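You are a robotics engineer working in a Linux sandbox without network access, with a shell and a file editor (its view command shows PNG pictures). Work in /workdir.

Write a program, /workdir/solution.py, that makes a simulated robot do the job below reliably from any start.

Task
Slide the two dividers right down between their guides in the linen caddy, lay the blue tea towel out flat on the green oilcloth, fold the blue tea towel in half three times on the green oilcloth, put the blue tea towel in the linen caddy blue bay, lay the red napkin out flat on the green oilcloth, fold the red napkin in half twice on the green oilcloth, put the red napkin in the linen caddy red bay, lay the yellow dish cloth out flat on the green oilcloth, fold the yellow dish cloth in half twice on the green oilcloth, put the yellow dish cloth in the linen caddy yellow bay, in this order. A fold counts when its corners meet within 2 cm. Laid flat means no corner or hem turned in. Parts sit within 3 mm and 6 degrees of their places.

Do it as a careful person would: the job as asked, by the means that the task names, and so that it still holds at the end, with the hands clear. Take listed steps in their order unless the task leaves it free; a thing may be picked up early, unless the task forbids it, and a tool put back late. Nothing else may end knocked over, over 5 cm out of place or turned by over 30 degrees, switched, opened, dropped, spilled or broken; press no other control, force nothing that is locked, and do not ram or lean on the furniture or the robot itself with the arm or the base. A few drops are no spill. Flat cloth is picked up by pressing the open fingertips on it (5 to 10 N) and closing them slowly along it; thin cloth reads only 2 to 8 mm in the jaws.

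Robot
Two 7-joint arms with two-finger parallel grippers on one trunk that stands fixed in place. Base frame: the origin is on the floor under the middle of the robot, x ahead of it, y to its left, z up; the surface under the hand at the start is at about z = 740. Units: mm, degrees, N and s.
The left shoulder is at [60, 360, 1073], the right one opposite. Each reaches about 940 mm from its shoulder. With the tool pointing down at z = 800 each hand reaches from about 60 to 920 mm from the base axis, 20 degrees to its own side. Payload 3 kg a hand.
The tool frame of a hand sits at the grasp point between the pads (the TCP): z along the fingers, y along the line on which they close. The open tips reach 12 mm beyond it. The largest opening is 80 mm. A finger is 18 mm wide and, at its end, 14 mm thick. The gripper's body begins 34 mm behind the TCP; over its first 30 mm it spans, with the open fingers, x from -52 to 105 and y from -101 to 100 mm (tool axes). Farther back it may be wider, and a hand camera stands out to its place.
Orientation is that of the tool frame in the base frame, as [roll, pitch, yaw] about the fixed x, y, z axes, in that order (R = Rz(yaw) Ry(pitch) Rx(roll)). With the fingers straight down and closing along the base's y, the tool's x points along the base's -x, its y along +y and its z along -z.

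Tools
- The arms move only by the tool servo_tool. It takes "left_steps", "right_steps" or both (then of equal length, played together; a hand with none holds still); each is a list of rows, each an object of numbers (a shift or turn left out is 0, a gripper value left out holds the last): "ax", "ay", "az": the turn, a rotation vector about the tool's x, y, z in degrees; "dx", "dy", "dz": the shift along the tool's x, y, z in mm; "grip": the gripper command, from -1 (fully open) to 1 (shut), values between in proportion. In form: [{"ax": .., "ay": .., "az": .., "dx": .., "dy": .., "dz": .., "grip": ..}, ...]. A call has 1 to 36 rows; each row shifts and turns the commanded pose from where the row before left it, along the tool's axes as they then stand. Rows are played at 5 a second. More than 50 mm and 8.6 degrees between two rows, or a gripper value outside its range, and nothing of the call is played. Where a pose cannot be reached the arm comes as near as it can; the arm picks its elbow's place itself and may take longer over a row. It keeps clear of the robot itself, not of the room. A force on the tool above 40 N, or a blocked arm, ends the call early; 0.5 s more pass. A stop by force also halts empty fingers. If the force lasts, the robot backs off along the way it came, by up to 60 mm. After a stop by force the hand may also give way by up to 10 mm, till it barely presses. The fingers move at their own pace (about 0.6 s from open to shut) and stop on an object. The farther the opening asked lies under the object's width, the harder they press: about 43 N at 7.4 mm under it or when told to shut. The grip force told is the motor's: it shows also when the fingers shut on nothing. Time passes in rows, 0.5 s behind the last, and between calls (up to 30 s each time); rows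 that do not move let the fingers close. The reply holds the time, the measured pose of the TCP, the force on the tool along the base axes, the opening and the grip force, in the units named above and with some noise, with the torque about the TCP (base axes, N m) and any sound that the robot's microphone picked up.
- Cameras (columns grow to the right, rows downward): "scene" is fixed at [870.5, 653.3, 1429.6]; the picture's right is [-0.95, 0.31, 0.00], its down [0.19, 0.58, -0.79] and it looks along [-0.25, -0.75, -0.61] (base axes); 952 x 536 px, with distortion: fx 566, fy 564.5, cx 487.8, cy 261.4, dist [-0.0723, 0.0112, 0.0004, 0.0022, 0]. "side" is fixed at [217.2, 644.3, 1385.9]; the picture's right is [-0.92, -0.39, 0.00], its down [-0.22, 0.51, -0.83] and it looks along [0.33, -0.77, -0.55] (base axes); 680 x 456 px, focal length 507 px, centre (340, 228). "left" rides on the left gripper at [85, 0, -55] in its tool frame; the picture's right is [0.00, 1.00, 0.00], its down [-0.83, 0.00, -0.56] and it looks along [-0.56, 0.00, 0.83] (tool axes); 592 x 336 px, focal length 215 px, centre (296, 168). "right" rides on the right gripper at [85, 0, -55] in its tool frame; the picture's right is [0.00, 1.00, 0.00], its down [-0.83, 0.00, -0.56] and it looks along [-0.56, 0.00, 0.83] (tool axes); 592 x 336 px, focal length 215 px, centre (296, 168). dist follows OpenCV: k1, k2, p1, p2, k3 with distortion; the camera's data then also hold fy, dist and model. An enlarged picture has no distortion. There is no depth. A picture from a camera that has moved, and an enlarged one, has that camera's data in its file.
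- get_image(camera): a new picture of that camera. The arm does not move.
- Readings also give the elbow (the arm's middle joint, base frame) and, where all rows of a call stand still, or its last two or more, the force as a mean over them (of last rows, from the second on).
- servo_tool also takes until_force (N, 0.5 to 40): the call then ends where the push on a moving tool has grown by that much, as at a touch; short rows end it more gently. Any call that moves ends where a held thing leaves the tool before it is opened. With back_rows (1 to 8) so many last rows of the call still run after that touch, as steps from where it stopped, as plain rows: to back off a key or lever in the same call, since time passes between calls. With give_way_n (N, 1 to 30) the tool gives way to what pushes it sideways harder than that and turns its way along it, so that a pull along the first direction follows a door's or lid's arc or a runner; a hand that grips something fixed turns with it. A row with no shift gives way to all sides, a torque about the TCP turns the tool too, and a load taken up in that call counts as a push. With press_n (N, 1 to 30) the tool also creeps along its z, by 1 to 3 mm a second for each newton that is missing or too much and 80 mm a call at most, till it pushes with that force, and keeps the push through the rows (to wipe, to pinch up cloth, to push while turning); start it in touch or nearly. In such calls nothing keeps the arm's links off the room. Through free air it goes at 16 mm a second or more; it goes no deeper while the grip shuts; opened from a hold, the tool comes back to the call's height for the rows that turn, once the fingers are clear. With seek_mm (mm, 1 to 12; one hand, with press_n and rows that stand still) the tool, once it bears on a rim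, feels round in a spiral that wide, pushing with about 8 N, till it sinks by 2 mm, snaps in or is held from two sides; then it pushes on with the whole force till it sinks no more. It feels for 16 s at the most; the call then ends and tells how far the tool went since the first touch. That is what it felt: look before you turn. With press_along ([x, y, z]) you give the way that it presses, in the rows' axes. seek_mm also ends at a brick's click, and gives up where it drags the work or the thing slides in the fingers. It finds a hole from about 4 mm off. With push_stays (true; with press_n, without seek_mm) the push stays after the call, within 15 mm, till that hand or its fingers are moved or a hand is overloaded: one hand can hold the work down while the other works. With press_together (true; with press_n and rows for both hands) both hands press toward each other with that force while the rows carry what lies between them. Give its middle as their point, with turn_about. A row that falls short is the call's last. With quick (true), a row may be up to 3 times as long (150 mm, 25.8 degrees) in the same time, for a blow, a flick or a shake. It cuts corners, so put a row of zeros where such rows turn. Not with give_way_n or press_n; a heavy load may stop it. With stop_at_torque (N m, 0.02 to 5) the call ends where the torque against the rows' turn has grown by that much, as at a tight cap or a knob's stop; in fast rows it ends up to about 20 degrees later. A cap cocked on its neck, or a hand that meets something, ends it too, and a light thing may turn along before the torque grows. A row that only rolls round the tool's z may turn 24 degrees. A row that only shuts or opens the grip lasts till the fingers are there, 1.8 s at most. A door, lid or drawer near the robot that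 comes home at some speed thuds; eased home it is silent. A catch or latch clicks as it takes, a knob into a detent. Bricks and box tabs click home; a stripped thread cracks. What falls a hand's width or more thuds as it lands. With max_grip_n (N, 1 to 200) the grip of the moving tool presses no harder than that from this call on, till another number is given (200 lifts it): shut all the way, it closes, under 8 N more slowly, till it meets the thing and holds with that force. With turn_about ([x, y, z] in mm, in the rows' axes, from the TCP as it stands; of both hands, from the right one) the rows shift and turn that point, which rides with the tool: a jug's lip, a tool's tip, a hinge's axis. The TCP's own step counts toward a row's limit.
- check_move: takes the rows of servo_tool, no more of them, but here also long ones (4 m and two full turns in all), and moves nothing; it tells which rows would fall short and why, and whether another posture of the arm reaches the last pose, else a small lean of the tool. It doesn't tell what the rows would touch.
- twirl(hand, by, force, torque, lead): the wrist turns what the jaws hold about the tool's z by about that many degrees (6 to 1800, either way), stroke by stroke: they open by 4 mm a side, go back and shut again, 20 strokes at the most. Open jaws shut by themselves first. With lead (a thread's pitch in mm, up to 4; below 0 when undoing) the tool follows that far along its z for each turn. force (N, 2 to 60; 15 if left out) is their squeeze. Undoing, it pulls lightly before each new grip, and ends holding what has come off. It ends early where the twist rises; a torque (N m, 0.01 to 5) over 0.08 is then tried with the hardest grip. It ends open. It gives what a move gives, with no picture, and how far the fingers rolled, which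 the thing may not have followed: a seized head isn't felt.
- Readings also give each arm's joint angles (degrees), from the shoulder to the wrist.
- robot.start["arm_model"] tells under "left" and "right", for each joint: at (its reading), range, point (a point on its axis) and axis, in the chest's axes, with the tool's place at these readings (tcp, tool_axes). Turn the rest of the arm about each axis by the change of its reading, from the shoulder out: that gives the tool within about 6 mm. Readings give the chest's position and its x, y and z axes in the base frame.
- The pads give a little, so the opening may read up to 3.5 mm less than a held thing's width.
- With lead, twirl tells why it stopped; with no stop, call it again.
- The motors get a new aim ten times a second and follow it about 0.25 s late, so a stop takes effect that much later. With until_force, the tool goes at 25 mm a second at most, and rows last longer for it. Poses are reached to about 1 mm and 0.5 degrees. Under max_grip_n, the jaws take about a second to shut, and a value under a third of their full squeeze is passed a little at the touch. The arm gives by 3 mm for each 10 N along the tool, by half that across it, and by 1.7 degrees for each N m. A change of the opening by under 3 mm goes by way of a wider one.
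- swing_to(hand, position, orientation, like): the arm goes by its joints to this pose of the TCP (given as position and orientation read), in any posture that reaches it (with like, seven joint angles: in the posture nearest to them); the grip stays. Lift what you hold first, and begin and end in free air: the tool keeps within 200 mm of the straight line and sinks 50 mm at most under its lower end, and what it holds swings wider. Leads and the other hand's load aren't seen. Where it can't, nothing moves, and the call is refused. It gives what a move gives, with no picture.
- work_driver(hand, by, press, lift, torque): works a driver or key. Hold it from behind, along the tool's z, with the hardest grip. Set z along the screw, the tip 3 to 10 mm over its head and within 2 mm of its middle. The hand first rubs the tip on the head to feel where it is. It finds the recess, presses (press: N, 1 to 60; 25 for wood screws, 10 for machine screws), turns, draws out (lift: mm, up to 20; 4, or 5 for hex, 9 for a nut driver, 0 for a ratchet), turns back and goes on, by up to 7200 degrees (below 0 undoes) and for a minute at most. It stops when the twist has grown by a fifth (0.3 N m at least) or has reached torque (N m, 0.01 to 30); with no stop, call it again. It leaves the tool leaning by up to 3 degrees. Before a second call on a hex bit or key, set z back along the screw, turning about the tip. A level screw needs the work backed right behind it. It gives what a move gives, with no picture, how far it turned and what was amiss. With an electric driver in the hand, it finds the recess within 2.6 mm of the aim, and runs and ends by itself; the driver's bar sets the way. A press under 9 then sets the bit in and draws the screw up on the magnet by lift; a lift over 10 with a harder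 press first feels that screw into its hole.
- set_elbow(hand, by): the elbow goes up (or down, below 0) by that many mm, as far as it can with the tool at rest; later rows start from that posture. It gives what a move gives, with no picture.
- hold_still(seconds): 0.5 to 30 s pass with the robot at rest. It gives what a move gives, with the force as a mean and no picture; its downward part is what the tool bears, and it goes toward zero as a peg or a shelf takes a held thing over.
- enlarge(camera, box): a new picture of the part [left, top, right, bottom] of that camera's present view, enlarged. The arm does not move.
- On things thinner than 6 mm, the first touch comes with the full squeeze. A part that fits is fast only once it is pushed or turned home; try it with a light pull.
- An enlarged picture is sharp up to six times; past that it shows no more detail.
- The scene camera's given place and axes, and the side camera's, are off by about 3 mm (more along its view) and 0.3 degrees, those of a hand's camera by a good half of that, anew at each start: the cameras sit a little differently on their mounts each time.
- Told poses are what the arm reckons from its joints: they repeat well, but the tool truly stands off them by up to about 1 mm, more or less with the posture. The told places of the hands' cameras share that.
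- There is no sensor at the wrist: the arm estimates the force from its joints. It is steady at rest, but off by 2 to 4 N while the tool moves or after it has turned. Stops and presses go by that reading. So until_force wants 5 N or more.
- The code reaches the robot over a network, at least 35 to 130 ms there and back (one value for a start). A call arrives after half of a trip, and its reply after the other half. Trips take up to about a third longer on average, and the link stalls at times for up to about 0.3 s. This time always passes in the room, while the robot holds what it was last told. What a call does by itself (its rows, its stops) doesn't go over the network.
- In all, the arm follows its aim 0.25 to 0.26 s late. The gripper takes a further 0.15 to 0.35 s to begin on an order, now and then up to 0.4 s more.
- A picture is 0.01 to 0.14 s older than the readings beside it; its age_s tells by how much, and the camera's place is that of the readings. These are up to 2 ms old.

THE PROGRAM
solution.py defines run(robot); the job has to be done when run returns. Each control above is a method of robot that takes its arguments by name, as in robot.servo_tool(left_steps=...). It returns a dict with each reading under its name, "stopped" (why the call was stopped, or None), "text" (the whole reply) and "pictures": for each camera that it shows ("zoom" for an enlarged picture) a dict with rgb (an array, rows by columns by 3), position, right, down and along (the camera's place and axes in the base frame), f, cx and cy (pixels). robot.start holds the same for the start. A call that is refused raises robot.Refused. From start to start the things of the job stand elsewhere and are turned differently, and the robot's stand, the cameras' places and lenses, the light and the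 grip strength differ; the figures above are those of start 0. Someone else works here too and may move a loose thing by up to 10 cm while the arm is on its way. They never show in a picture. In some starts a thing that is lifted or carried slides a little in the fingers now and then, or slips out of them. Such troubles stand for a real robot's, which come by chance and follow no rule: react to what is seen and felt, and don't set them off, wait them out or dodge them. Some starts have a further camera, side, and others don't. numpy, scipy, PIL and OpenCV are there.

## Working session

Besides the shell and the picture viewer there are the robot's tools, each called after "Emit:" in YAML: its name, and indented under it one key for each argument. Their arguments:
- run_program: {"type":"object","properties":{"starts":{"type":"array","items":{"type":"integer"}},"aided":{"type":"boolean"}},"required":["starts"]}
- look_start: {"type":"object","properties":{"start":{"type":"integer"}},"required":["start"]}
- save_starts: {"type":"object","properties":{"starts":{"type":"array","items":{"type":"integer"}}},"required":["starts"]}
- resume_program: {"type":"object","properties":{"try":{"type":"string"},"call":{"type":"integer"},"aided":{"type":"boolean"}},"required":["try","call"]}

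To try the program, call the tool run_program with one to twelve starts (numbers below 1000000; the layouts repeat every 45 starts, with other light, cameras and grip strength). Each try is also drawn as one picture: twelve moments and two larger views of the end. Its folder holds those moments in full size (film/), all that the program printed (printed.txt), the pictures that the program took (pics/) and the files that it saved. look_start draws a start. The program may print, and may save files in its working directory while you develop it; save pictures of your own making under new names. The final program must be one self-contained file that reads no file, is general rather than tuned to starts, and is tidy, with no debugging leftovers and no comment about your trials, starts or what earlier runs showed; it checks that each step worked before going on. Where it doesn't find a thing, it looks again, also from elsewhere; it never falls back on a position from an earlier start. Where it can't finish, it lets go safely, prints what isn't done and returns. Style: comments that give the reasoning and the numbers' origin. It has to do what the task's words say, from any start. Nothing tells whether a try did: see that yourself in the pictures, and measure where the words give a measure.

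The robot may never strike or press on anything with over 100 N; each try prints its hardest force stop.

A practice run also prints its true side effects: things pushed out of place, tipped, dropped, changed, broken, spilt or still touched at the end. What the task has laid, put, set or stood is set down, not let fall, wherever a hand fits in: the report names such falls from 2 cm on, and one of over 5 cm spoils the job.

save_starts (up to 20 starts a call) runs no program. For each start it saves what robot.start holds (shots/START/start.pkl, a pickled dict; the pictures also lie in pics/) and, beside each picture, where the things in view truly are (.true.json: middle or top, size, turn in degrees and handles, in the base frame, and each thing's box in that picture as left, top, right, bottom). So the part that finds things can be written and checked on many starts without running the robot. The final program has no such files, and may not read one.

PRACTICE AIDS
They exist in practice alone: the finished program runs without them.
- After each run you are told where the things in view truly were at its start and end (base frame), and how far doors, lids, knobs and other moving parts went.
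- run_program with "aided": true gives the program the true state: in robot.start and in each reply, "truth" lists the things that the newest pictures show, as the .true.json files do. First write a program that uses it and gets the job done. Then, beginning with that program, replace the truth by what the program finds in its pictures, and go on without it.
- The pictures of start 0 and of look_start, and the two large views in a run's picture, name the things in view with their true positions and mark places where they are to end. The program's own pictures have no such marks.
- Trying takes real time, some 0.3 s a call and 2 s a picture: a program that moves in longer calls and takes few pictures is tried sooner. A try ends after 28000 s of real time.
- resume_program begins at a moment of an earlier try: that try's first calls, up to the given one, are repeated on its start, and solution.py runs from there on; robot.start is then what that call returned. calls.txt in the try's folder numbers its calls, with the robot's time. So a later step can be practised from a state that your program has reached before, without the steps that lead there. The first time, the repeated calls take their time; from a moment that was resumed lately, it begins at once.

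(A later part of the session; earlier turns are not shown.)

```bash
cd /workdir; cat src/30_vision.py src/40_shape.py
```

```text
# ---------------------------------------------------------------------------------------------
# Pictures, and plans of the table made from them
# ---------------------------------------------------------------------------------------------

BLACK = np.float32([24, 22, 28])            # the cameras' raised black level, taken off before ratios


class Picture:
    """One picture with its camera; maps between pixels and the base frame."""

    def __init__(self, data, on_hand=True):
        self.rgb = data.get("rgb")
        self.position = np.asarray(data["position"], float)
        self.axes = np.array([data["right"], data["down"], data["along"]], float)
        self.focal = vec(data["f"], data.get("fy", data["f"]))
        self.centre = vec(data["cx"], data["cy"])
        self.distortion = data.get("dist")
        self.on_hand = on_hand

    def slopes(self, points):
        local = (np.asarray(points) - self.position) @ self.axes.T
        return local[..., :2] / np.maximum(local[..., 2:], 1e-3)

    def pixels(self, points):
        slopes = self.slopes(points)
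        if self.distortion is not None:
            k1, k2, p1, p2, k3 = self.distortion
            x, y = np.moveaxis(np.clip(slopes, -1.5, 1.5), -1, 0)
            r = x * x + y * y
            gain = 1 + r * (k1 + r * (k2 + r * k3))
            slopes = np.stack([x * gain + 2 * p1 * x * y + p2 * (r + 2 * x * x),
                               y * gain + 2 * p2 * x * y + p1 * (r + 2 * y * y)], -1)
        return slopes * self.focal + self.centre

    def on_level(self, pixels, z):
        """The places at that height which these pixels of an undistorted picture show."""
        rays = np.c_[(pixels - self.centre) / self.focal, np.ones(len(pixels))] @ self.axes
        return self.position[:2] + rays[:, :2] * (z - self.position[2]) / np.minimum(rays[:, 2:], -0.05)

    def silhouette(self, corners):
        """The pixels that a convex body with these corners covers."""
        outline = cv2.convexHull(np.int32(np.clip(self.pixels(corners) - 0.5, -1e4, 1e4) * 16))
        return cv2.fillConvexPoly(np.zeros(self.rgb.shape[:2], np.uint8), outline, 1, shift=4) > 0

    def sample(self, points):
        """The colours at a 2-D array of points, and which of them are in view."""
        spots = np.clip(self.pixels(points) - 0.5, -1e4, 1e4).astype(np.float32)
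        height, width = self.rgb.shape[:2]
        seen = (spots >= 1).all(-1) & (spots <= (width - 2, height - 2)).all(-1)
        if self.on_hand:
            # The open fingers stand in the lower part of a hand's picture, on both sides.
            across, below = np.moveaxis(self.slopes(points), -1, 0)
            seen &= (below < 0.25) | (np.abs(across) < 0.33)
        colours = cv2.remap(self.rgb.astype(np.float32), spots, None, cv2.INTER_LINEAR,
                            borderMode=cv2.BORDER_REPLICATE)
        return colours, seen


def block(middle, half, yaw=0.0, pitch=0.0, roll=0.0):
    """The corners of a box."""
    corners = np.array(list(itertools.product((-1, 1), repeat=3))) * half
    return middle + Rotation.from_euler("ZYX", (yaw, pitch, roll), degrees=True).apply(corners)


def hand_camera(stance):
    """The camera of a hand that stands so, by its given seat, without a picture."""
    right, down, along = np.array([[0, 1, 0], [-0.829, 0, -0.559], [-0.559, 0, 0.829]]) @ stance.axes.T
    return Picture(dict(position=stance.carry(CAMERA_SEAT), right=right, down=down, along=along,
                        f=215.0, cx=296.0, cy=168.0))


def viewpoint(xy, height, yaw=0.0, pitch=23.0):
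    """The stance that puts a hand's camera so high over a place. At a pitch of 23 degrees the
    picture's part that is free of the fingers reaches equally far ahead and behind."""
    stance = Stance(at(xy, TABLE + height), yaw, -pitch * toward(yaw))
    return stance.moved(-stance.axes @ CAMERA_SEAT)


class Grid:
    """A raster over the table: rows run along x, columns along y."""

    def __init__(self, centre, half, cell=1.0):
        self.cell = cell
        self.origin = np.asarray(centre[:2], float) - half
        self.shape = tuple(int(round(2 * h / cell)) + 1 for h in half)
        self.xy = self.origin + cell * np.moveaxis(np.indices(self.shape), 0, -1)

    def points(self, z):
        return np.dstack([self.xy, np.full(self.shape, float(z))])

    def corners(self, z):
        return self.points(z)[[0, 0, -1, -1], [0, -1, -1, 0]]

    def cells(self, xy):
        return (np.asarray(xy) - self.origin) / self.cell

    def read(self, raster, xy):
        index = np.moveaxis(self.cells(xy), -1, 0)
        return ndimage.map_coordinates(raster, index.reshape(2, -1), order=1, mode="nearest",
                                       output=float).reshape(index.shape[1:])

    def outline(self, mask):
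        """The longest outer contour of a mask, anticlockwise seen from above."""
        contours, _ = cv2.findContours(mask.astype(np.uint8), cv2.RETR_EXTERNAL, cv2.CHAIN_APPROX_NONE)
        ring = self.origin + self.cell * max(contours, key=cv2.contourArea)[:, 0, ::-1]
        return ring if cv2.contourArea(ring.astype(np.float32), True) > 0 else ring[::-1]


def tint(colours):
    """log(red / green) and log(blue / green): these hold under shadow and exposure."""
    logs = np.log(np.maximum(colours - BLACK, 4.0))
    return logs[..., [0, 2]] - logs[..., 1:2]


def disc(radius):
    return cv2.getStructuringElement(cv2.MORPH_ELLIPSE, (2 * radius + 1, 2 * radius + 1))


def opened(mask, radius):
    return cv2.morphologyEx(mask.astype(np.uint8), cv2.MORPH_OPEN, disc(radius)) > 0


def closed(mask, radius):
    return cv2.morphologyEx(mask.astype(np.uint8), cv2.MORPH_CLOSE, disc(radius)) > 0


def grown(mask, radius):
    return cv2.dilate(mask.astype(np.uint8), disc(radius)) > 0


def largest(mask):
    """The largest connected part of a mask, with its holes filled."""
    labels, count = ndimage.label(mask)
    if count == 0:
        return mask
    return ndimage.binary_fill_holes(labels == 1 + np.argmax(np.bincount(labels.ravel())[1:]))


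# ---------------------------------------------------------------------------------------------
# What the outline of a cloth tells
# ---------------------------------------------------------------------------------------------

# ways: the directions of its two edges, away from it; runs: how far each stays straight;
# blunt: how far the outline stays behind the point where those edges would meet.
Vertex = namedtuple("Vertex", "xy angle ways runs blunt index")


def evenly(ring):
    """A closed outline, lightly smoothed, with a point at every millimetre."""
    ring = ndimage.gaussian_filter1d(ring, 1.2, axis=0, mode="wrap")
    ring = np.vstack([ring, ring[:1]])
    way = np.r_[0, np.cumsum(np.linalg.norm(np.diff(ring, axis=0), axis=1))]
    steps = np.arange(0, way[-1], 1.0)
    return np.stack([np.interp(steps, way, ring[:, 0]), np.interp(steps, way, ring[:, 1])], -1)


def line_through(points):
    """The middle of the points and their direction, from the first toward the last."""
    middle = points.mean(0)
    way = np.linalg.svd(points - middle, full_matrices=False)[2][0]
    return middle, way * np.sign(way @ (points[-1] - points[0]) + 1e-9)


def straight_run(points):
    """How many of the points keep close to their chord; a hem waves by 2 to 3 mm."""
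    for count in range(16, len(points), 4):
        chord = unit(points[count] - points[0])
        if np.abs((points[:count] - points[0]) @ left_of(chord)).max() > 2.5 + 0.012 * count:
            return count - 4
    return len(points)


def vertices_of(ring):
    """The convex corners of an anticlockwise outline."""
    ahead, behind = np.roll(ring, -16, 0) - ring, ring - np.roll(ring, 16, 0)
    turn = wrap(np.degrees(np.arctan2(*ahead.T[::-1]) - np.arctan2(*behind.T[::-1])))
    found = []
    for index in np.flatnonzero((turn > 28) & (turn == ndimage.maximum_filter1d(turn, 33, mode="wrap"))):
        lines, runs = [], []
        for sense in (1, -1):
            points = ring[(index + sense * np.arange(6, min(520, len(ring) // 2))) % len(ring)]
            run = straight_run(points)
            lines.append(line_through(points[:int(np.clip(run - 6, 12, 70))]))
            runs.append(run + 3)
        (p, u), (q, v) = lines
        angle = math.degrees(math.acos(np.clip(u @ v, -1, 1)))
        meet = p + u * ((q - p) @ left_of(v)) / (u @ left_of(v)) if 25 < angle < 165 else ring[index]
        blunt = np.linalg.norm(ring[np.arange(index - 12, index + 13) % len(ring)] - meet, axis=1).min()
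        found.append(Vertex(meet if blunt < 6 else ring[index], angle, (u, v), runs, blunt, index))
    return found


def inward(vertex):
    """The bisector, into the cloth; the first edge runs anticlockwise, with the cloth on its left."""
    return toward(heading(vertex.ways[0]) + vertex.angle / 2)


def squareness(vertex):
    """From 0 to 1: how much this looks like one of the cloth's own corners, lying free."""
    return float(np.clip(1.6 - abs(vertex.angle - 90) / 9, 0, 1) * np.clip(2.0 - vertex.blunt / 4, 0, 1)
                 * np.clip((min(vertex.runs) - 12) / 36, 0, 1))


# A place to pinch: a point of the outline, the way from it into the cloth, by how many degrees
# the jaws may close off that way, how far in the outer finger's face is set, and their opening.
Hold = namedtuple("Hold", "xy inward slack tail jaws")
JAWS = 44.0                                 # a narrower pinch misses, a wider one leaves a longer crease
TAIL = 12.0                                 # nearly all of the outer finger's tip is on the cloth
# Two places to spread a cloth by; hem: the length of the side whose ends they are, if they are.
Pair = namedtuple("Pair", "worth holds hem")


def tip_hold(vertex):
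    return Hold(vertex.xy, inward(vertex), 60, TAIL, JAWS)


def hem_hold(ring, vertex, edge, way, along=13.0):
    """Across an edge that leaves a vertex by `way`; a whole finger's width lies on the cloth."""
    point = ring[np.linalg.norm(ring - vertex.xy - way * along, axis=1).argmin()]
    return Hold(point, left_of(way) * (1, -1)[edge], 20, TAIL, JAWS)


def pairs_of(ring, vertices, cloth, last_holds):
    """The pairs worth trying. Hung from two neighbouring corners, a cloth falls open. Hung from a
    corner and any other point, it lies folded once, along a line through that corner, and one of
    that corner's hems then shows in full in the outline, with a right angle at its other end.
    So the best bet is a straight edge as long as a side that ends in a right angle. The edge
    between the last holds is a fold, and what trailed farthest behind them is a corner."""
    behind = {v.index: 0.0 for v in vertices}
    if len(last_holds) == 2:
        depths = [abs((v.xy - last_holds[0]) @ left_of(unit(last_holds[1] - last_holds[0]))) for v in vertices]
        behind = {v.index: depth / max(max(depths), 100.0) for v, depth in zip(vertices, depths)}
    pairs = []
    for u, v in itertools.permutations(vertices, 2):
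        length, way = dist(u.xy, v.xy), unit(v.xy - u.xy)
        if length < 170:
            continue
        stretch = ring[np.arange(u.index + 30, u.index + max((v.index - u.index) % len(ring) - 30, 31)) % len(ring)]
        straight = np.clip(2.0 - np.abs((stretch - u.xy) @ left_of(way)).max() / (8 + 0.03 * length), 0, 1)
        side = cloth.width if length < 1.05 * cloth.width else cloth.length
        square = sorted([squareness(u) * (u.ways[0] @ way > 0.95), squareness(v) * (v.ways[1] @ way < -0.95)])
        trailing = max(behind[u.index], behind[v.index])
        stale = len(last_holds) == 2 and trailing < 0.3
        if straight > 0 and length < 1.05 * side and not stale:
            whole = length > 0.84 * side
            sure = min(1.0, 0.2 + 0.55 * square[1] + 0.15 * square[0] + 0.4 * trailing ** 2) * straight
            gain = (1.0 if whole else 0.85 * length / side) * (1.0 if side == cloth.length else 0.8)
            holds = [hem_hold(ring, end, edge, sense * way) if end.angle > 72 and whole else tip_hold(end)
                     for edge, (end, sense) in enumerate(((u, 1), (v, -1)))]
            pairs.append(Pair(0.3 + 0.7 * sure * gain, holds, side if whole else None))
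        if u.index < v.index:
            # Held by opposite corners, a square lies doubled with no corner free to take.
            doubles = cloth.length == cloth.width and length > 1.25 * cloth.width
            worth = 0.2 + 0.08 * (squareness(u) + squareness(v)) + 0.2 * length / cloth.length + 0.1 * trailing
            pairs.append(Pair(worth - 0.2 * doubles - 0.3 * stale, [tip_hold(u), tip_hold(v)], None))
    for u, v in itertools.permutations(vertices, 2):
        for edge in (0, 1):
            if squareness(u) > 0.4 and u.runs[edge] > 85 and dist(u.xy, v.xy) > 1.15 * cloth.width:
                pairs.append(Pair(0.48 + 0.05 * squareness(v), [hem_hold(ring, u, edge, u.ways[edge], 70), tip_hold(v)], None))
    return pairs


FAR, LEFT, NEAR, RIGHT = range(4)


class Frame:
    """The four straight sides that an outline would have without its dents. Corner k lies
    between the sides k - 1 and k; side 0 is the far one, then come left, near and right."""

    def __init__(self, ring):
        centre, size, angle = cv2.minAreaRect(ring.astype(np.float32))
        self.ring = ring
        self.normals, self.offsets = [], []
        for side in range(4):
            normal = toward(wrap(angle, 0, 90) + 90 * side)
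            depth, along = ((ring - centre) @ np.array([normal, left_of(normal)]).T).T
            chosen = (depth > 0.5 * depth.max()) & (np.abs(along) < 0.8 * along.max())
            slope, offset = 0.0, depth.max()
            for slack in (12, 6, 3, 3):
                if chosen.sum() > 12:
                    slope, offset = np.polyfit(along[chosen], depth[chosen], 1)
                chosen &= depth > offset + slope * along - slack
            self.normals.append(unit(normal - slope * left_of(normal)))
            self.offsets.append(self.normals[-1] @ (centre + offset * normal))
        self.corners = np.array([np.linalg.solve([self.normals[k - 1], self.normals[k]],
                                                 [self.offsets[k - 1], self.offsets[k]]) for k in range(4)])
        self.centre = self.corners.mean(0)
        self.lengths = np.linalg.norm(np.roll(self.corners, -1, 0) - self.corners, axis=1)

    def missing(self, points):
        """How far the outline stays inside these points of the frame."""
        contour = self.ring.astype(np.float32)
        return np.array([max(0.0, -cv2.pointPolygonTest(contour, tuple(map(float, p)), True)) for p in points])

    def along(self, side, shares):
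        first, second = self.corners[side], self.corners[(side + 1) % 4]
        return first + np.outer(shares, second - first)

    def dent(self, side):
        """The deepest dent in a side, away from its corners, and where it is."""
        points = self.along(side, np.linspace(0.15, 0.85, 15))
        depths = self.missing(points)
        return depths.max(), points[depths.argmax()]

    @property
    def skew(self):
        return abs(dist(*self.corners[::2]) - dist(*self.corners[1::2]))
```

```bash
cd /workdir; cat src/50_bench.py src/55_pinch.py
```

```text
# ---------------------------------------------------------------------------------------------
# The table: where the oilcloth and the cloths are, and where the hands may go
# ---------------------------------------------------------------------------------------------

# Sizes as the cloths measure in a picture when they lie flat.
Cloth = namedtuple("Cloth", "name colour length width folds")
CLOTHS = (Cloth("blue tea towel", "blue", 414.0, 294.0, 3),
          Cloth("red napkin", "red", 291.0, 291.0, 2),
          Cloth("yellow dish cloth", "yellow", 255.0, 255.0, 2))

# A bay by its painted floor: the middle, the direction of the caddy's length, and its size that way.
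Bay = namedtuple("Bay", "centre way length")
PAINT_HALF, STRIP, RIM = 86.2, 18.0, 15.0   # half a paint's width; bare wood between paints and round them
# Where an upright divider stands, or is to stand; it runs along `yaw`.
Plate = namedtuple("Plate", "xy yaw")


def in_bay(bay, xy, margin=0.0):
    offsets = np.abs((xy - bay.centre) @ np.array([bay.way, left_of(bay.way)]).T)
    return (offsets < vec(bay.length / 2, PAINT_HALF) + margin).all(-1)


def green(tints):
    """Only the oilcloth has less red and less blue than green, in any light."""
    return (tints[..., 0] < -0.08) & (tints[..., 1] < -0.05)


def dyed(tints, on_green):
    """Which cloth each cell shows, by its tint against the oilcloth's. Wood reads about
    (0.42, 0), so on the bare table red and yellow have to stand out further."""
    red, blue = np.moveaxis(tints, -1, 0)
    return {"blue": (blue > 0.18) & (red < 0.36),
            "red": (red > np.where(on_green, 0.45, 0.7)) & (blue > -0.05),
            "yellow": (red > 0.2) & (red < 0.62) & (blue < np.where(on_green, 0.05, -0.15))}


def painted(tints):
    """Which bay's floor each cell shows. The caddy's wood reads about (0.55, -0.3), and the yellow
    paint (0.45, -0.58)."""
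    red, blue = np.moveaxis(tints, -1, 0)
    return {**dyed(tints, False), "yellow": (red > 0.25) & (blue < -0.87 * red)}


class Sight:
    """One cloth as it lies: its outline, where other cloths are, and how far each place is from
    anything else."""

    def __init__(self, grid, mask, shadow, others, barred):
        self.grid, self.mask, self.others = grid, mask, grid.xy[others]
        self.shadow = grid.xy[shadow]               # what only one camera sees covered
        self.area = float(mask.sum()) * grid.cell ** 2
        self.ring = evenly(grid.outline(mask))
        self.vertices = vertices_of(self.ring)
        self.clearance = ndimage.distance_transform_edt(~(others | barred)) * grid.cell

    def stands_at(self, corner):
        """Whether the cloth stands up near this corner of its frame: the two cameras then disagree."""
        near = np.linalg.norm(self.shadow - corner, axis=1) < 27
        D.opt.setdefault('stands', []).append(int(near.sum()))                              #DBG
        return near.sum() > 100

    def room(self, points):
        return self.grid.read(self.clearance, np.atleast_2d(points)).min()


class Bench:
    CRUISE = TOUCH + 100.0                  # the hand's underside clears everything on the table
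    HIGH_EDGE = TABLE + 58.0                # the dividers stand 52 mm over the table

    def __init__(self, robot):
        self.arms = Arms(robot)
        self.middle = self.half = None      # of the oilcloth
        self.table_edge = None              # the x at which the table begins
        self.bays = {}                      # by colour
        self.stand = None                   # the middle of the dividers' stand
        self.white = {}                     # the oilcloth's tint in each hand's camera

    def zoom(self, hand, points):
        """A picture from a hand's camera, enlarged to the part that holds these points, if any."""
        if points is None:
            return Picture(self.arms.call("get_image", camera=hand)["pictures"][hand])
        pixels = hand_camera(self.arms.stance(hand)).pixels(points)
        box = np.r_[np.clip(pixels.min(0), 0, (560, 316)), np.clip(pixels.max(0), (32, 20), (592, 336))]
        reply = self.arms.call("enlarge", camera=hand, box=[int(edge) for edge in box])
        return Picture(reply["pictures"]["zoom"])

    def find_oilcloth(self):
        """Looks from high over the middle of the arms' reach, then again from over what it found."""
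        guesses = [vec(520, 0), vec(520, -180), vec(660, 0), vec(400, 0), vec(520, 180)]
        for _ in range(8):
            guess = guesses.pop(0)
            self.arms.move({hand: eased_reach(hand, viewpoint(guess + (0, SIDE[hand] * 190), 490))
                            for hand in HANDS}, gap=80)
            grid = Grid(guess, (330, 460), 1.5)
            pictures = {hand: self.zoom(hand, grid.corners(TABLE)) for hand in HANDS}
            tints, mask = {}, np.zeros(grid.shape, bool)
            for hand, picture in pictures.items():
                colours, seen = picture.sample(grid.points(TABLE))
                tints[hand] = tint(cv2.GaussianBlur(colours, (0, 0), 1.0))
                tints[hand][~seen] = 0.0
                mask |= green(tints[hand])
            mask = opened(mask, 3)
            if mask.sum() * grid.cell ** 2 > 4e4:
                low, high = np.percentile(grid.xy[mask & largest(mask)], (0.5, 99.5), axis=0)
                middle, half = (low + high) / 2, (high - low) / 2 + 1.5
                if abs(middle[0] - guess[0]) < 25 and abs(middle[1] - guess[1]) < 120:
                    self.middle, self.half = middle, half
                    self.white = {hand: np.median(t[mask & green(t)], axis=0) for hand, t in tints.items()}
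                    # The table begins where the colour changes most in front of the oilcloth.
                    front = Grid(middle - (half[0] + 22, 0), (16, 180))
                    profile = np.median(pictures["right"].sample(front.points(TABLE))[0], axis=1)
                    self.table_edge = front.xy[np.abs(np.gradient(profile, axis=0)).sum(1).argmax(), 0, 0]
                    return
                guesses.insert(0, middle)
            if not guesses:
                break
        raise Trouble("the oilcloth was not found")

    def find_bays(self, colours=("blue", "yellow", "red")):
        """Finds empty bays by their paint, from above."""
        beside = self.middle - (0, self.half[1] + 120)
        guesses = [beside + shift for shift in ((60, 0), (60, 70), (-40, 0), (170, 0))]
        if self.bays:
            guesses.insert(0, np.mean([self.bays[colour].centre for colour in colours], axis=0))
        for _ in range(8):
            guess = guesses.pop(0)
            self.arms.move({"right": eased_reach("right", viewpoint(guess, 300, 90))})
            self.arms.raise_elbow("right")
            grid = Grid(guess, (340, 150))
            picture = self.zoom("right", grid.corners(FLOOR))
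            snap('k', picture.rgb)                                                          #DBG
            samples, seen = picture.sample(grid.points(FLOOR))
            masks = painted(tint(cv2.GaussianBlur(samples, (0, 0), 1.0)) - self.white["right"])
            seen &= (np.abs(grid.xy - self.middle) > self.half).any(-1) & (grid.xy[..., 0] > self.table_edge)
            found, sound = {}, 0
            for colour in colours:
                mask = largest(opened(masks[colour] & seen, 8))
                if mask.sum() > 3000:
                    centre, size, angle = cv2.minAreaRect(grid.xy[mask].astype(np.float32))
                    way = toward(wrap(angle, 0, 90))
                    length, width = (np.ptp(grid.xy[mask] @ axis) for axis in (way, left_of(way)))
                    found[colour] = Bay(vec(*centre), way, length)
                    sound += abs(width - 2 * PAINT_HALF) < 12 and mask.sum() > 0.6 * length * width
                    say('bay', colour, vec(*centre), round(heading(way), 2), round(length, 1), round(width, 1), round(mask.sum() / length / width, 2))   #DBG
            if found:
                middle = np.mean([bay.centre for bay in found.values()], axis=0)
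                if sound == len(colours) and dist(middle, guess) < 50:
                    if len(colours) == 1:
                        shift = middle - self.bays[colours[0]].centre
                        self.bays = each(self.bays, lambda bay: bay._replace(centre=bay.centre + shift))
                    self.bays.update(found)
                    return
                if dist(middle, guess) > 20:
                    guesses.insert(0, middle)
            if not guesses:
                break
        raise Trouble("the caddy was not found")

    def slots(self):
        """The dividers' places, between the bays, the nearer one first."""
        bays = sorted(self.bays.values(), key=lambda bay: bay.centre[0])
        way = unit(bays[-1].centre - bays[0].centre)
        return [Plate((a.centre + b.centre + way * (a.length - b.length) / 2) / 2, heading(way) + 90)
                for a, b in zip(bays, bays[1:])]

    def in_caddy(self, xy, margin=0.0):
        return np.any([in_bay(bay, xy, RIM + margin) for bay in self.bays.values()], axis=0)

    @property
    def caddy_edge(self):
        """The y at which the caddy begins."""
        return max(bay.centre[1] + abs(bay.way[1]) * bay.length / 2 for bay in self.bays.values()) + PAINT_HALF + RIM + 1

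    def lookout(self, hand):
        """Where a hand waits, with all of the oilcloth in its camera's view."""
        return eased_reach(hand, viewpoint(self.middle + (0, SIDE[hand] * 190), 450))

    def aside(self, hand):
        """Where a hand leaves the whole oilcloth to the other; the right one has a wall beside it."""
        return viewpoint(self.middle + (-30, 380 if hand == "left" else -320), 480)

    def withdraw(self):
        """Both hands rise, open and go to their lookouts; if they hinder each other, they part first."""
        for attempt in range(4):
            now = self.arms.stances()
            apart = unit(now["left"].xy - now["right"].xy) * 25.0 * attempt
            legs = [{hand: eased_reach(hand, stance.moved(SIDE[hand] * apart).level(max(stance.spot[2], self.CRUISE)))
                     for hand, stance in now.items()}]
            goal = {hand: self.lookout(hand) for hand in HANDS}
            if attempt:
                legs += [{hand: goal[hand]} for hand in (HANDS if attempt % 2 else HANDS[::-1])]
            if all(dist(now[hand].spot, goal[hand].spot) < 5 and self.arms.gap(hand) > 75 for hand in HANDS):
                break
            try:
                tracks = self.arms.route([(leg, 550.0) for leg in legs + [goal]])
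                low = [any(track[row].spot[2] < self.CRUISE - 1 for track in tracks.values())
                       for row in range(len(tracks["left"]))]
                self.arms.follow(tracks, np.where(low, max(map(self.arms.gap, HANDS)), 80).clip(0, 80))
                break
            except Trouble as trouble:
                say('WITHDRAW', trouble)                                                    #DBG
                if attempt == 3:
                    raise trouble
        for hand in HANDS:
            self.arms.raise_elbow(hand)

    def see(self, cloth, hands=HANDS, centre=None, height=TABLE + 2.0):
        """The cloth as these hands' cameras see it from where they are, or None. What stands up
        from the table is seen displaced, each camera its own way; only what all see is kept."""
        grid = Grid(self.middle if centre is None else centre, (250, 290))
        offset = grid.xy - self.middle
        on_green = (np.abs(offset) < self.half - 3).all(-1)
        # The table ends 15 mm before the oilcloth; the stand's corners lie 67 mm from its middle.
        barred = (grid.xy[..., 1] < self.caddy_edge) | (offset[..., 0] < -self.half[0] - 22)
        near_stand = np.linalg.norm(grid.xy - self.stand, axis=-1) < 67
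        views, others = [], np.zeros(grid.shape, bool)
        plans = []                                                                          #DBG
        for hand in hands:
            colours, seen = self.zoom(hand, grid.corners(TABLE)).sample(grid.points(height))
            plans.append(colours.clip(0, 255).astype(np.uint8))                             #DBG
            masks = dyed(tint(cv2.GaussianBlur(colours, (0, 0), 0.8)) - self.white[hand], on_green & ~near_stand)
            views.append(closed(opened(masks.pop(cloth.colour) & seen & ~barred, 1), 2))
            for mask in masks.values():
                others |= opened(mask & seen, 3)
        mine = largest(np.all(views, axis=0))
        if mine.sum() < 0.06 * cloth.length * cloth.width:
            return None
        sight = Sight(grid, mine, opened(np.any(views, axis=0) & ~mine, 2), others & ~(grown(mine, 6) | barred | near_stand), barred | near_stand)
        dbg_sight(self, cloth, sight, plans)                                                #DBG
        return sight

    def look(self, cloth):
        self.withdraw()
        return self.see(cloth)

    def astray_in_caddy(self, cloth):
        """Where the cloth shows in and round the caddy, apart from its own bay, whose paint has its colour."""
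        bay = self.bays[cloth.colour]
        self.arms.move({"right": eased_reach("right", viewpoint(bay.centre + (0, 10), 340, 90))}, gap=80)
        self.arms.raise_elbow("right")
        grid = Grid(bay.centre + (0, 20), (230, 150))
        picture = self.zoom("right", grid.corners(FLOOR + 40))
        snap('b', picture.rgb)                                                              #DBG
        colours, seen = picture.sample(grid.points(FLOOR + 40))
        seen &= (grid.xy[..., 0] > self.table_edge + 25) & ~in_bay(bay, grid.xy, 6)
        return grid, opened(painted(tint(cv2.GaussianBlur(colours, (0, 0), 1.0)) - self.white["right"])[cloth.colour] & seen, 4)

    def floor_under(self, points):
        """How low the body of a hand may come at these points."""
        over_caddy = (points[:, 1] < self.caddy_edge + 8) & (points[:, 0] > self.table_edge + 20)
        return np.where(over_caddy, self.HIGH_EDGE, TABLE + 18)

    def fits(self, hand, stance):
        """In reach, with the hand's body clear of the table and of the caddy."""
        rim = stance.carry(HAND_RIM)
        return reaches(hand, stance) and (rim[:, 2] > self.floor_under(rim)).all()


# ---------------------------------------------------------------------------------------------
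# Taking hold of cloth, and letting go of it
# ---------------------------------------------------------------------------------------------

# stance: with the open tips just over the cloth; jaws: their opening; sense: +1 or -1 for the
# side, across the yaw, of the finger that is on the cloth's inner side.
Grasp = namedtuple("Grasp", "stance jaws sense cost")


def inner_way(stance, sense):
    return sense * left_of(toward(stance.yaw))


def skimming(stance, gap, clearance):
    """The stance at the height where its lowest finger tip clears the table by so much."""
    tips = stance.carry([[x, y, 12] for x in (-7, 7) for y in (-gap / 2 - 11, gap / 2 + 11)])
    return stance.moved(UP * (TABLE + clearance - tips[:, 2].min()))


# Where both hands work on one line: the middle between them, the heading from the right hand to the
# left one, their distance, and how far their fingers lean toward each other.
Span = namedtuple("Span", "centre line width splay")


def facing(span, z, back=0.0):
    """Both hands on a line, their cameras outward; the fingers lean `back` across it."""
    way = toward(span.line)
    return {hand: Stance(at(span.centre + SIDE[hand] * way * span.width / 2, z), span.line - 180 * (hand == "left"),
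                         back * left_of(way) - SIDE[hand] * way * span.splay) for hand in HANDS}


class Pincher:
    """A pinch draws the cloth between the finger tips up into a loop. Cloth keeps a sharp crease,
    so the loop is undone as it was made, by pressing the tips down and opening them."""

    def __init__(self, bench):
        self.bench, self.arms = bench, bench.arms
        self.senses = {"left": 1, "right": -1}      # of each hand's last grasp

    def grasps(self, hand, hold, sight, thickness=LAYER):
        """The ways in which a hand can pinch a hold, the easiest first."""
        easy = heading(outward(hand, hold.xy)) - SIDE[hand] * 35
        found = []
        for off in (0, 20, -20, 40, -40, 60, -60):
            way = turned(hold.inward, off)
            centre = hold.xy + hold.inward * (hold.tail + hold.jaws / 2)
            if abs(off) > hold.slack or sight.room(centre + np.outer((-1, 0, 1), way * (hold.jaws / 2 + 7))) < 13:
                continue
            for sense in (1, -1):
                yaw = wrap(heading(way) - 90 * sense, easy)
                for pitch in (0, 10, -10, 20, -20):
                    stance = skimming(Stance(at(centre, TOUCH), yaw, pitch * toward(yaw)), hold.jaws, thickness)
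                    if self.bench.fits(hand, stance) and self.bench.fits(hand, stance.moved(way * hold.jaws / 2)):
                        found.append(Grasp(stance, hold.jaws, sense, abs(off) / 25 + abs(yaw - easy) / 90 + abs(pitch) / 12))
                        break
        return sorted(found, key=lambda grasp: grasp.cost)

    def bear_down(self, touching, gap, press):
        """Presses at these stances, and leaves the hands' aim there. The arms give like springs,
        so their lag behind the aim tells the force; the joints' own estimate of it, and with that
        the tool's press mode, is erratic where a forearm stands upright."""
        aims = each(touching, lambda stance: stance.moved(-UP * GIVE * press))
        stopped = self.arms.play({hand: [aim] * 2 for hand, aim in aims.items()}, gap)
        now = self.arms.stances(aims)
        lacking = {hand: GIVE * press - (0.0 if stopped else now[hand].spot[2] - aims[hand].spot[2]) for hand in aims}
        say('bear', [f'z{now[h].spot[2] - 752:.1f} lack{lacking[h]:.1f} f{self.arms.force(h)[2]}' for h in aims])   #DBG
        if max(map(abs, lacking.values())) > 0.3 * GIVE * press:
            self.arms.play({hand: [now[hand].moved(-UP * lacking[hand])] for hand in aims}, gap)

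    def work_jaws(self, hands, start, gaps, draw=0.0):
        """Changes the opening from `start` through `gaps` while pressing. The hands shift so that
        the inner fingers stand still, or else go outward by `draw` in all; if those moved inward,
        two hands would pull the cloth out of each other's jaws."""
        now = self.arms.stances(hands)
        shifts = (start - np.array(gaps)) / 2 - np.linspace(0, draw, len(gaps))
        return self.arms.play({hand: [now[hand].moved(inner_way(now[hand], self.senses[hand]) * shift) for shift in shifts]
                               for hand in hands}, gaps)

    def close(self, grasps, jaws, press):
        """Closes slowly at first, while the cloth begins to buckle."""
        self.bear_down(each(grasps, lambda grasp: grasp.stance), jaws, press)
        self.senses.update(each(grasps, lambda grasp: grasp.sense))
        stopped = self.work_jaws(grasps, jaws, jaws * vec(0.92, 0.84, 0.76, 0.68, 0.59, 0.5, 0.39, 0.25, 0, 0))
        if stopped:
            self.arms.grip(grasps, [0, 0])
        say('pinch', jaws, [f"{h[0]} z{self.arms.stance(h).spot[2] - 752:.1f} g{self.arms.gap(h)} f{self.arms.force(h)[2]}" for h in grasps])   #DBG

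    def undo(self, hands, jaws):
        """Eases the jaws, presses and opens them, which draws the loops out flat, and rises."""
        self.arms.move(each(self.arms.stances(hands), lambda stance: skimming(stance, 0, 11)), speed=80)
        self.bear_down(each(self.arms.stances(hands), lambda stance: skimming(stance, 8, LAYER)), 8, 9)
        self.work_jaws(hands, 8, np.interp(range(8), (-1, 5), (8, jaws)), 10)
        self.arms.move(each(self.arms.stances(hands), lambda stance: stance.moved(UP * 25)), speed=120, gap=jaws)

    def stroke(self, hand, start, stance, sense, reach, thickness=LAYER):
        """One finger pins the cloth behind `start`. The other, which a lean of 3.5 degrees keeps just
        clear of it, opens outward by `reach` and lays down what stands up or is turned in."""
        inner = inner_way(stance, sense)
        shut = skimming(Stance(at(start + 14 * inner, TOUCH), stance.yaw, stance.lean - 3.5 * inner), 0, thickness)
        over = {hand: eased_reach(hand, shut.level(self.bench.CRUISE - 30)), OTHER[hand]: self.bench.aside(OTHER[hand])}
        self.arms.follow(self.arms.route([(over, 550), ({hand: shut.moved(UP * 25)}, 300), ({hand: shut.moved(UP * 3)}, 100)]), 0)
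        self.bear_down({hand: shut}, 0, 6)
        self.senses[hand] = sense
        self.work_jaws([hand], 0, np.r_[np.linspace(0, reach, int(reach / 7) + 2)[1:], reach, reach])
        self.arms.move({hand: eased_reach(hand, self.arms.stance(hand).moved(UP * 60))}, speed=250)

    def holding(self, hand):
        return 0.9 < self.arms.gap(hand) < 25

    def make_room(self, cloth, sight):
        """If another cloth reaches into the room that this one and the fingers need, the shut left
        fingers press on its tip and slide it off to the left. Tells whether that was needed."""
        limit = self.bench.middle[1] + cloth.length / 2 + 26
        x, y = (sight.others - self.bench.middle).T
        others = sight.others[(sight.others[:, 1] < limit) & (y > 0) & (np.abs(x) < self.bench.half[0] - 20)]
        if len(others) < 60:
            return False
        tip = others[others[:, 1] < others[:, 1].min() + 24].mean(0)
        tip = others[np.linalg.norm(others - tip, axis=1).argmin()]
        stance = Stance(at(tip, TOUCH), -90)
        dbg_draw({'left': stance}, 'shove')                                                 #DBG
        self.arms.move({"right": self.bench.aside("right")}, {"left": stance.level(self.bench.CRUISE)}, {"left": stance.moved(UP * 25)}, gap=0)
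        self.arms.feel("left", stance.moved(-UP * 3), 5)
        pressing = self.arms.stance("left").moved(-UP * 1.0)
        self.arms.move({"left": pressing.moved(vec(0, limit + 45 - tip[1]))}, speed=120)
        return True

    def approach(self, grasps, jaws):
        """The last stretch slants outward, so that a hem that stands up is laid out and not in."""
        low = each(grasps, lambda grasp: grasp.stance.moved(UP * 4))
        near = each(grasps, lambda grasp: grasp.stance.moved(at(inner_way(grasp.stance, grasp.sense) * 10, 26)))
        over = {hand: eased_reach(hand, stance.level(self.bench.CRUISE)) for hand, stance in near.items()}
        self.arms.follow(self.arms.route([(over, 550), (near, 350), (low, 80)]), jaws)

    def pinch(self, grasps, press=10):
        """Takes hold, and returns the opening that it began with. Shut on nothing, the jaws read
        0; at 6 mm or more, the cloth stands edgewise between them and will not bear a pull."""
        jaws = max(grasp.jaws for grasp in grasps.values())
        self.approach(grasps, jaws)
        self.close(grasps, jaws, press)
        first = [self.arms.gap(h) for h in grasps]                                          #DBG
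        jammed = [hand for hand in grasps if self.arms.gap(hand) > 6]
        if jammed:
            self.arms.follow({hand: [self.arms.stance(hand).moved(UP * 5)] * 4 for hand in jammed})
        second = [self.arms.gap(h) for h in grasps]                                         #DBG
        again = {hand: grasp._replace(stance=grasp.stance.moved(inner_way(grasp.stance, grasp.sense) * 6))
                 for hand, grasp in grasps.items() if not self.holding(hand)}
        if again:
            self.arms.move(each(self.arms.stances(again), lambda stance: stance.moved(UP * 25)), speed=150)
            self.arms.follow(self.arms.route([(each(again, lambda grasp: grasp.stance.moved(UP * rise)), 120)
                                              for rise in (25, 25, 25, 4)]), jaws + 10)
            self.close(again, jaws + 10, press + 2)
        rec('pinch', jaws=jaws, first=first, second=second, last=[self.arms.gap(h) for h in grasps])   #DBG
        if not all(map(self.holding, grasps)):
            raise Trouble("the pinch missed")
        return jaws

    def trail(self, cloth, hand, jaws):
        """Lifts the cloth by the one hand that holds it and trails it across the oilcloth."""
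        drop = 0.9 * math.hypot(cloth.length, cloth.width) - 25
        start = self.bench.middle + (90, SIDE[hand] * 175)
        end = self.bench.middle + (-70, -SIDE[hand] * 105)
        yaw = wrap(heading(start - end) - 90 * self.senses[hand], heading(outward(hand, end)) - SIDE[hand] * 35)
        yaw = heading(outward(hand, end)) + SIDE[hand] * np.clip(roll_of(hand, Stance(at(end, TOUCH), yaw)), -150, 75)
        self.arms.glide({hand: eased_reach(hand, self.arms.stance(hand).level(TABLE + 0.9 * drop), 20)}, 1.4)
        for spot, seconds in ((at(start, TABLE + drop), 1.6), (at(end, TOUCH + 25), 2.2)):
            self.arms.glide({hand: eased_reach(hand, Stance(spot, yaw), 20)}, seconds)
        self.undo([hand], jaws)

    def let_go(self, cloth):
        """Ends a move that went wrong: what a hand still holds aloft is laid on the oilcloth first."""
        for hand in 2 * HANDS:
            if self.holding(hand) and self.arms.stance(hand).spot[2] > TOUCH + 20:
                try:
                    other = OTHER[hand]
                    self.arms.grip([other], [JAWS])
                    clear = self.arms.stance(other).moved(vec(0, SIDE[other] * 30, 50))
                    self.arms.move({other: eased_reach(other, clear)}, {other: self.bench.aside(other)})
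                    self.trail(cloth, hand, JAWS)
                except Trouble as trouble:
                    say('LETGO', trouble)                                                   #DBG
                    continue
        self.arms.grip(HANDS, [JAWS])

    # ----- both hands side by side

    def abreast(self, yaws, x, z, width, lean=0.0):
        """Both hands side by side over the oilcloth, their cameras outward. Next to the caddy
        the right hand leans, which lifts its camera over the rim."""
        stances = {}
        for hand in HANDS:
            # Right of the oilcloth is the caddy; on its left the other cloths may reach onto it.
            y = self.bench.middle[1] - 8 + SIDE[hand] * width / 2
            aslant = -12.0 * np.clip((self.bench.caddy_edge + 135 - y) / 15, 0, 1)
            stances[hand] = Stance(vec(x, y, z), yaws[hand], (lean, aslant))
            if span_of(hand, stances[hand]) > STRETCHED - 12:
                stances[hand] = eased_reach(hand, stances[hand])
        return stances

    def leaning_back(self, place, least):
        """Near the robot the fingers have to lean back, and the hands' bodies then hang lower.
        place(degrees) gives the stances; they are raised as far as the table and the caddy ask."""
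        spare = np.interp(place(0)["right"].spot[2], (TOUCH + 40, TOUCH + 150), (10, 60))
        back = next((back for back in range(least, 44, 3) if span_of("right", place(back)["right"]) > FOLDED + spare), 44)
        rim = np.vstack([stance.carry(HAND_RIM) for stance in place(back).values()])
        rise = max(0.0, (self.bench.floor_under(rim) - rim[:, 2]).max())
        return each(place(back), lambda stance: stance.moved(UP * rise))

    def over_edge(self, place, top, skim, hanging, least):
        """The legs that lower a hanging hem behind the table's near edge and draw it over that:
        set down from above, a curled corner would be tucked under, but so it arrives level and is
        stroked open. place(x, z, degrees) gives the stances."""
        return [(self.leaning_back(lambda back: place(self.bench.table_edge + x, z, back), least), 220)
                for x, z in ((-28, top), (-28, top - 55), (20, max(skim + 10, top - 130)),
                             (max(70, hanging / 2), skim), (hanging + 17, skim))]

    def swoop(self, stances, jaws):
        """Brings both hands from their lookouts to just over these stances on one line."""
        middle = (stances["left"].xy + stances["right"].xy) / 2
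        wide = each(stances, lambda stance: stance.moved(unit(stance.xy - middle) * 40).level(self.bench.CRUISE + 40))
        start = self.arms.stances()
        self.arms.trace(lambda share: self.wheeled(start, wide, share), 1.6, jaws)
        self.arms.follow(self.arms.route([(each(stances, lambda stance: stance.moved(UP * rise)), speed)
                                          for rise, speed in ((26, 300), (4, 80))]), jaws)

    @staticmethod
    def wheeled(start, goal, share):
        """Between two places of both hands, turning about their middle so that they keep apart."""
        stances = {hand: start[hand].blend(goal[hand], share) for hand in HANDS}
        old, new = (ends["left"].xy - ends["right"].xy for ends in (start, goal))
        line = toward(heading(old) + wrap(heading(new) - heading(old)) * share)
        line *= np.interp(share, (0, 1), (np.linalg.norm(old), np.linalg.norm(new)))
        middle = (stances["left"].xy + stances["right"].xy) / 2
        return {hand: eased_reach(hand, stance.moved(middle + SIDE[hand] * line / 2 - stance.xy))
                for hand, stance in stances.items()}
```

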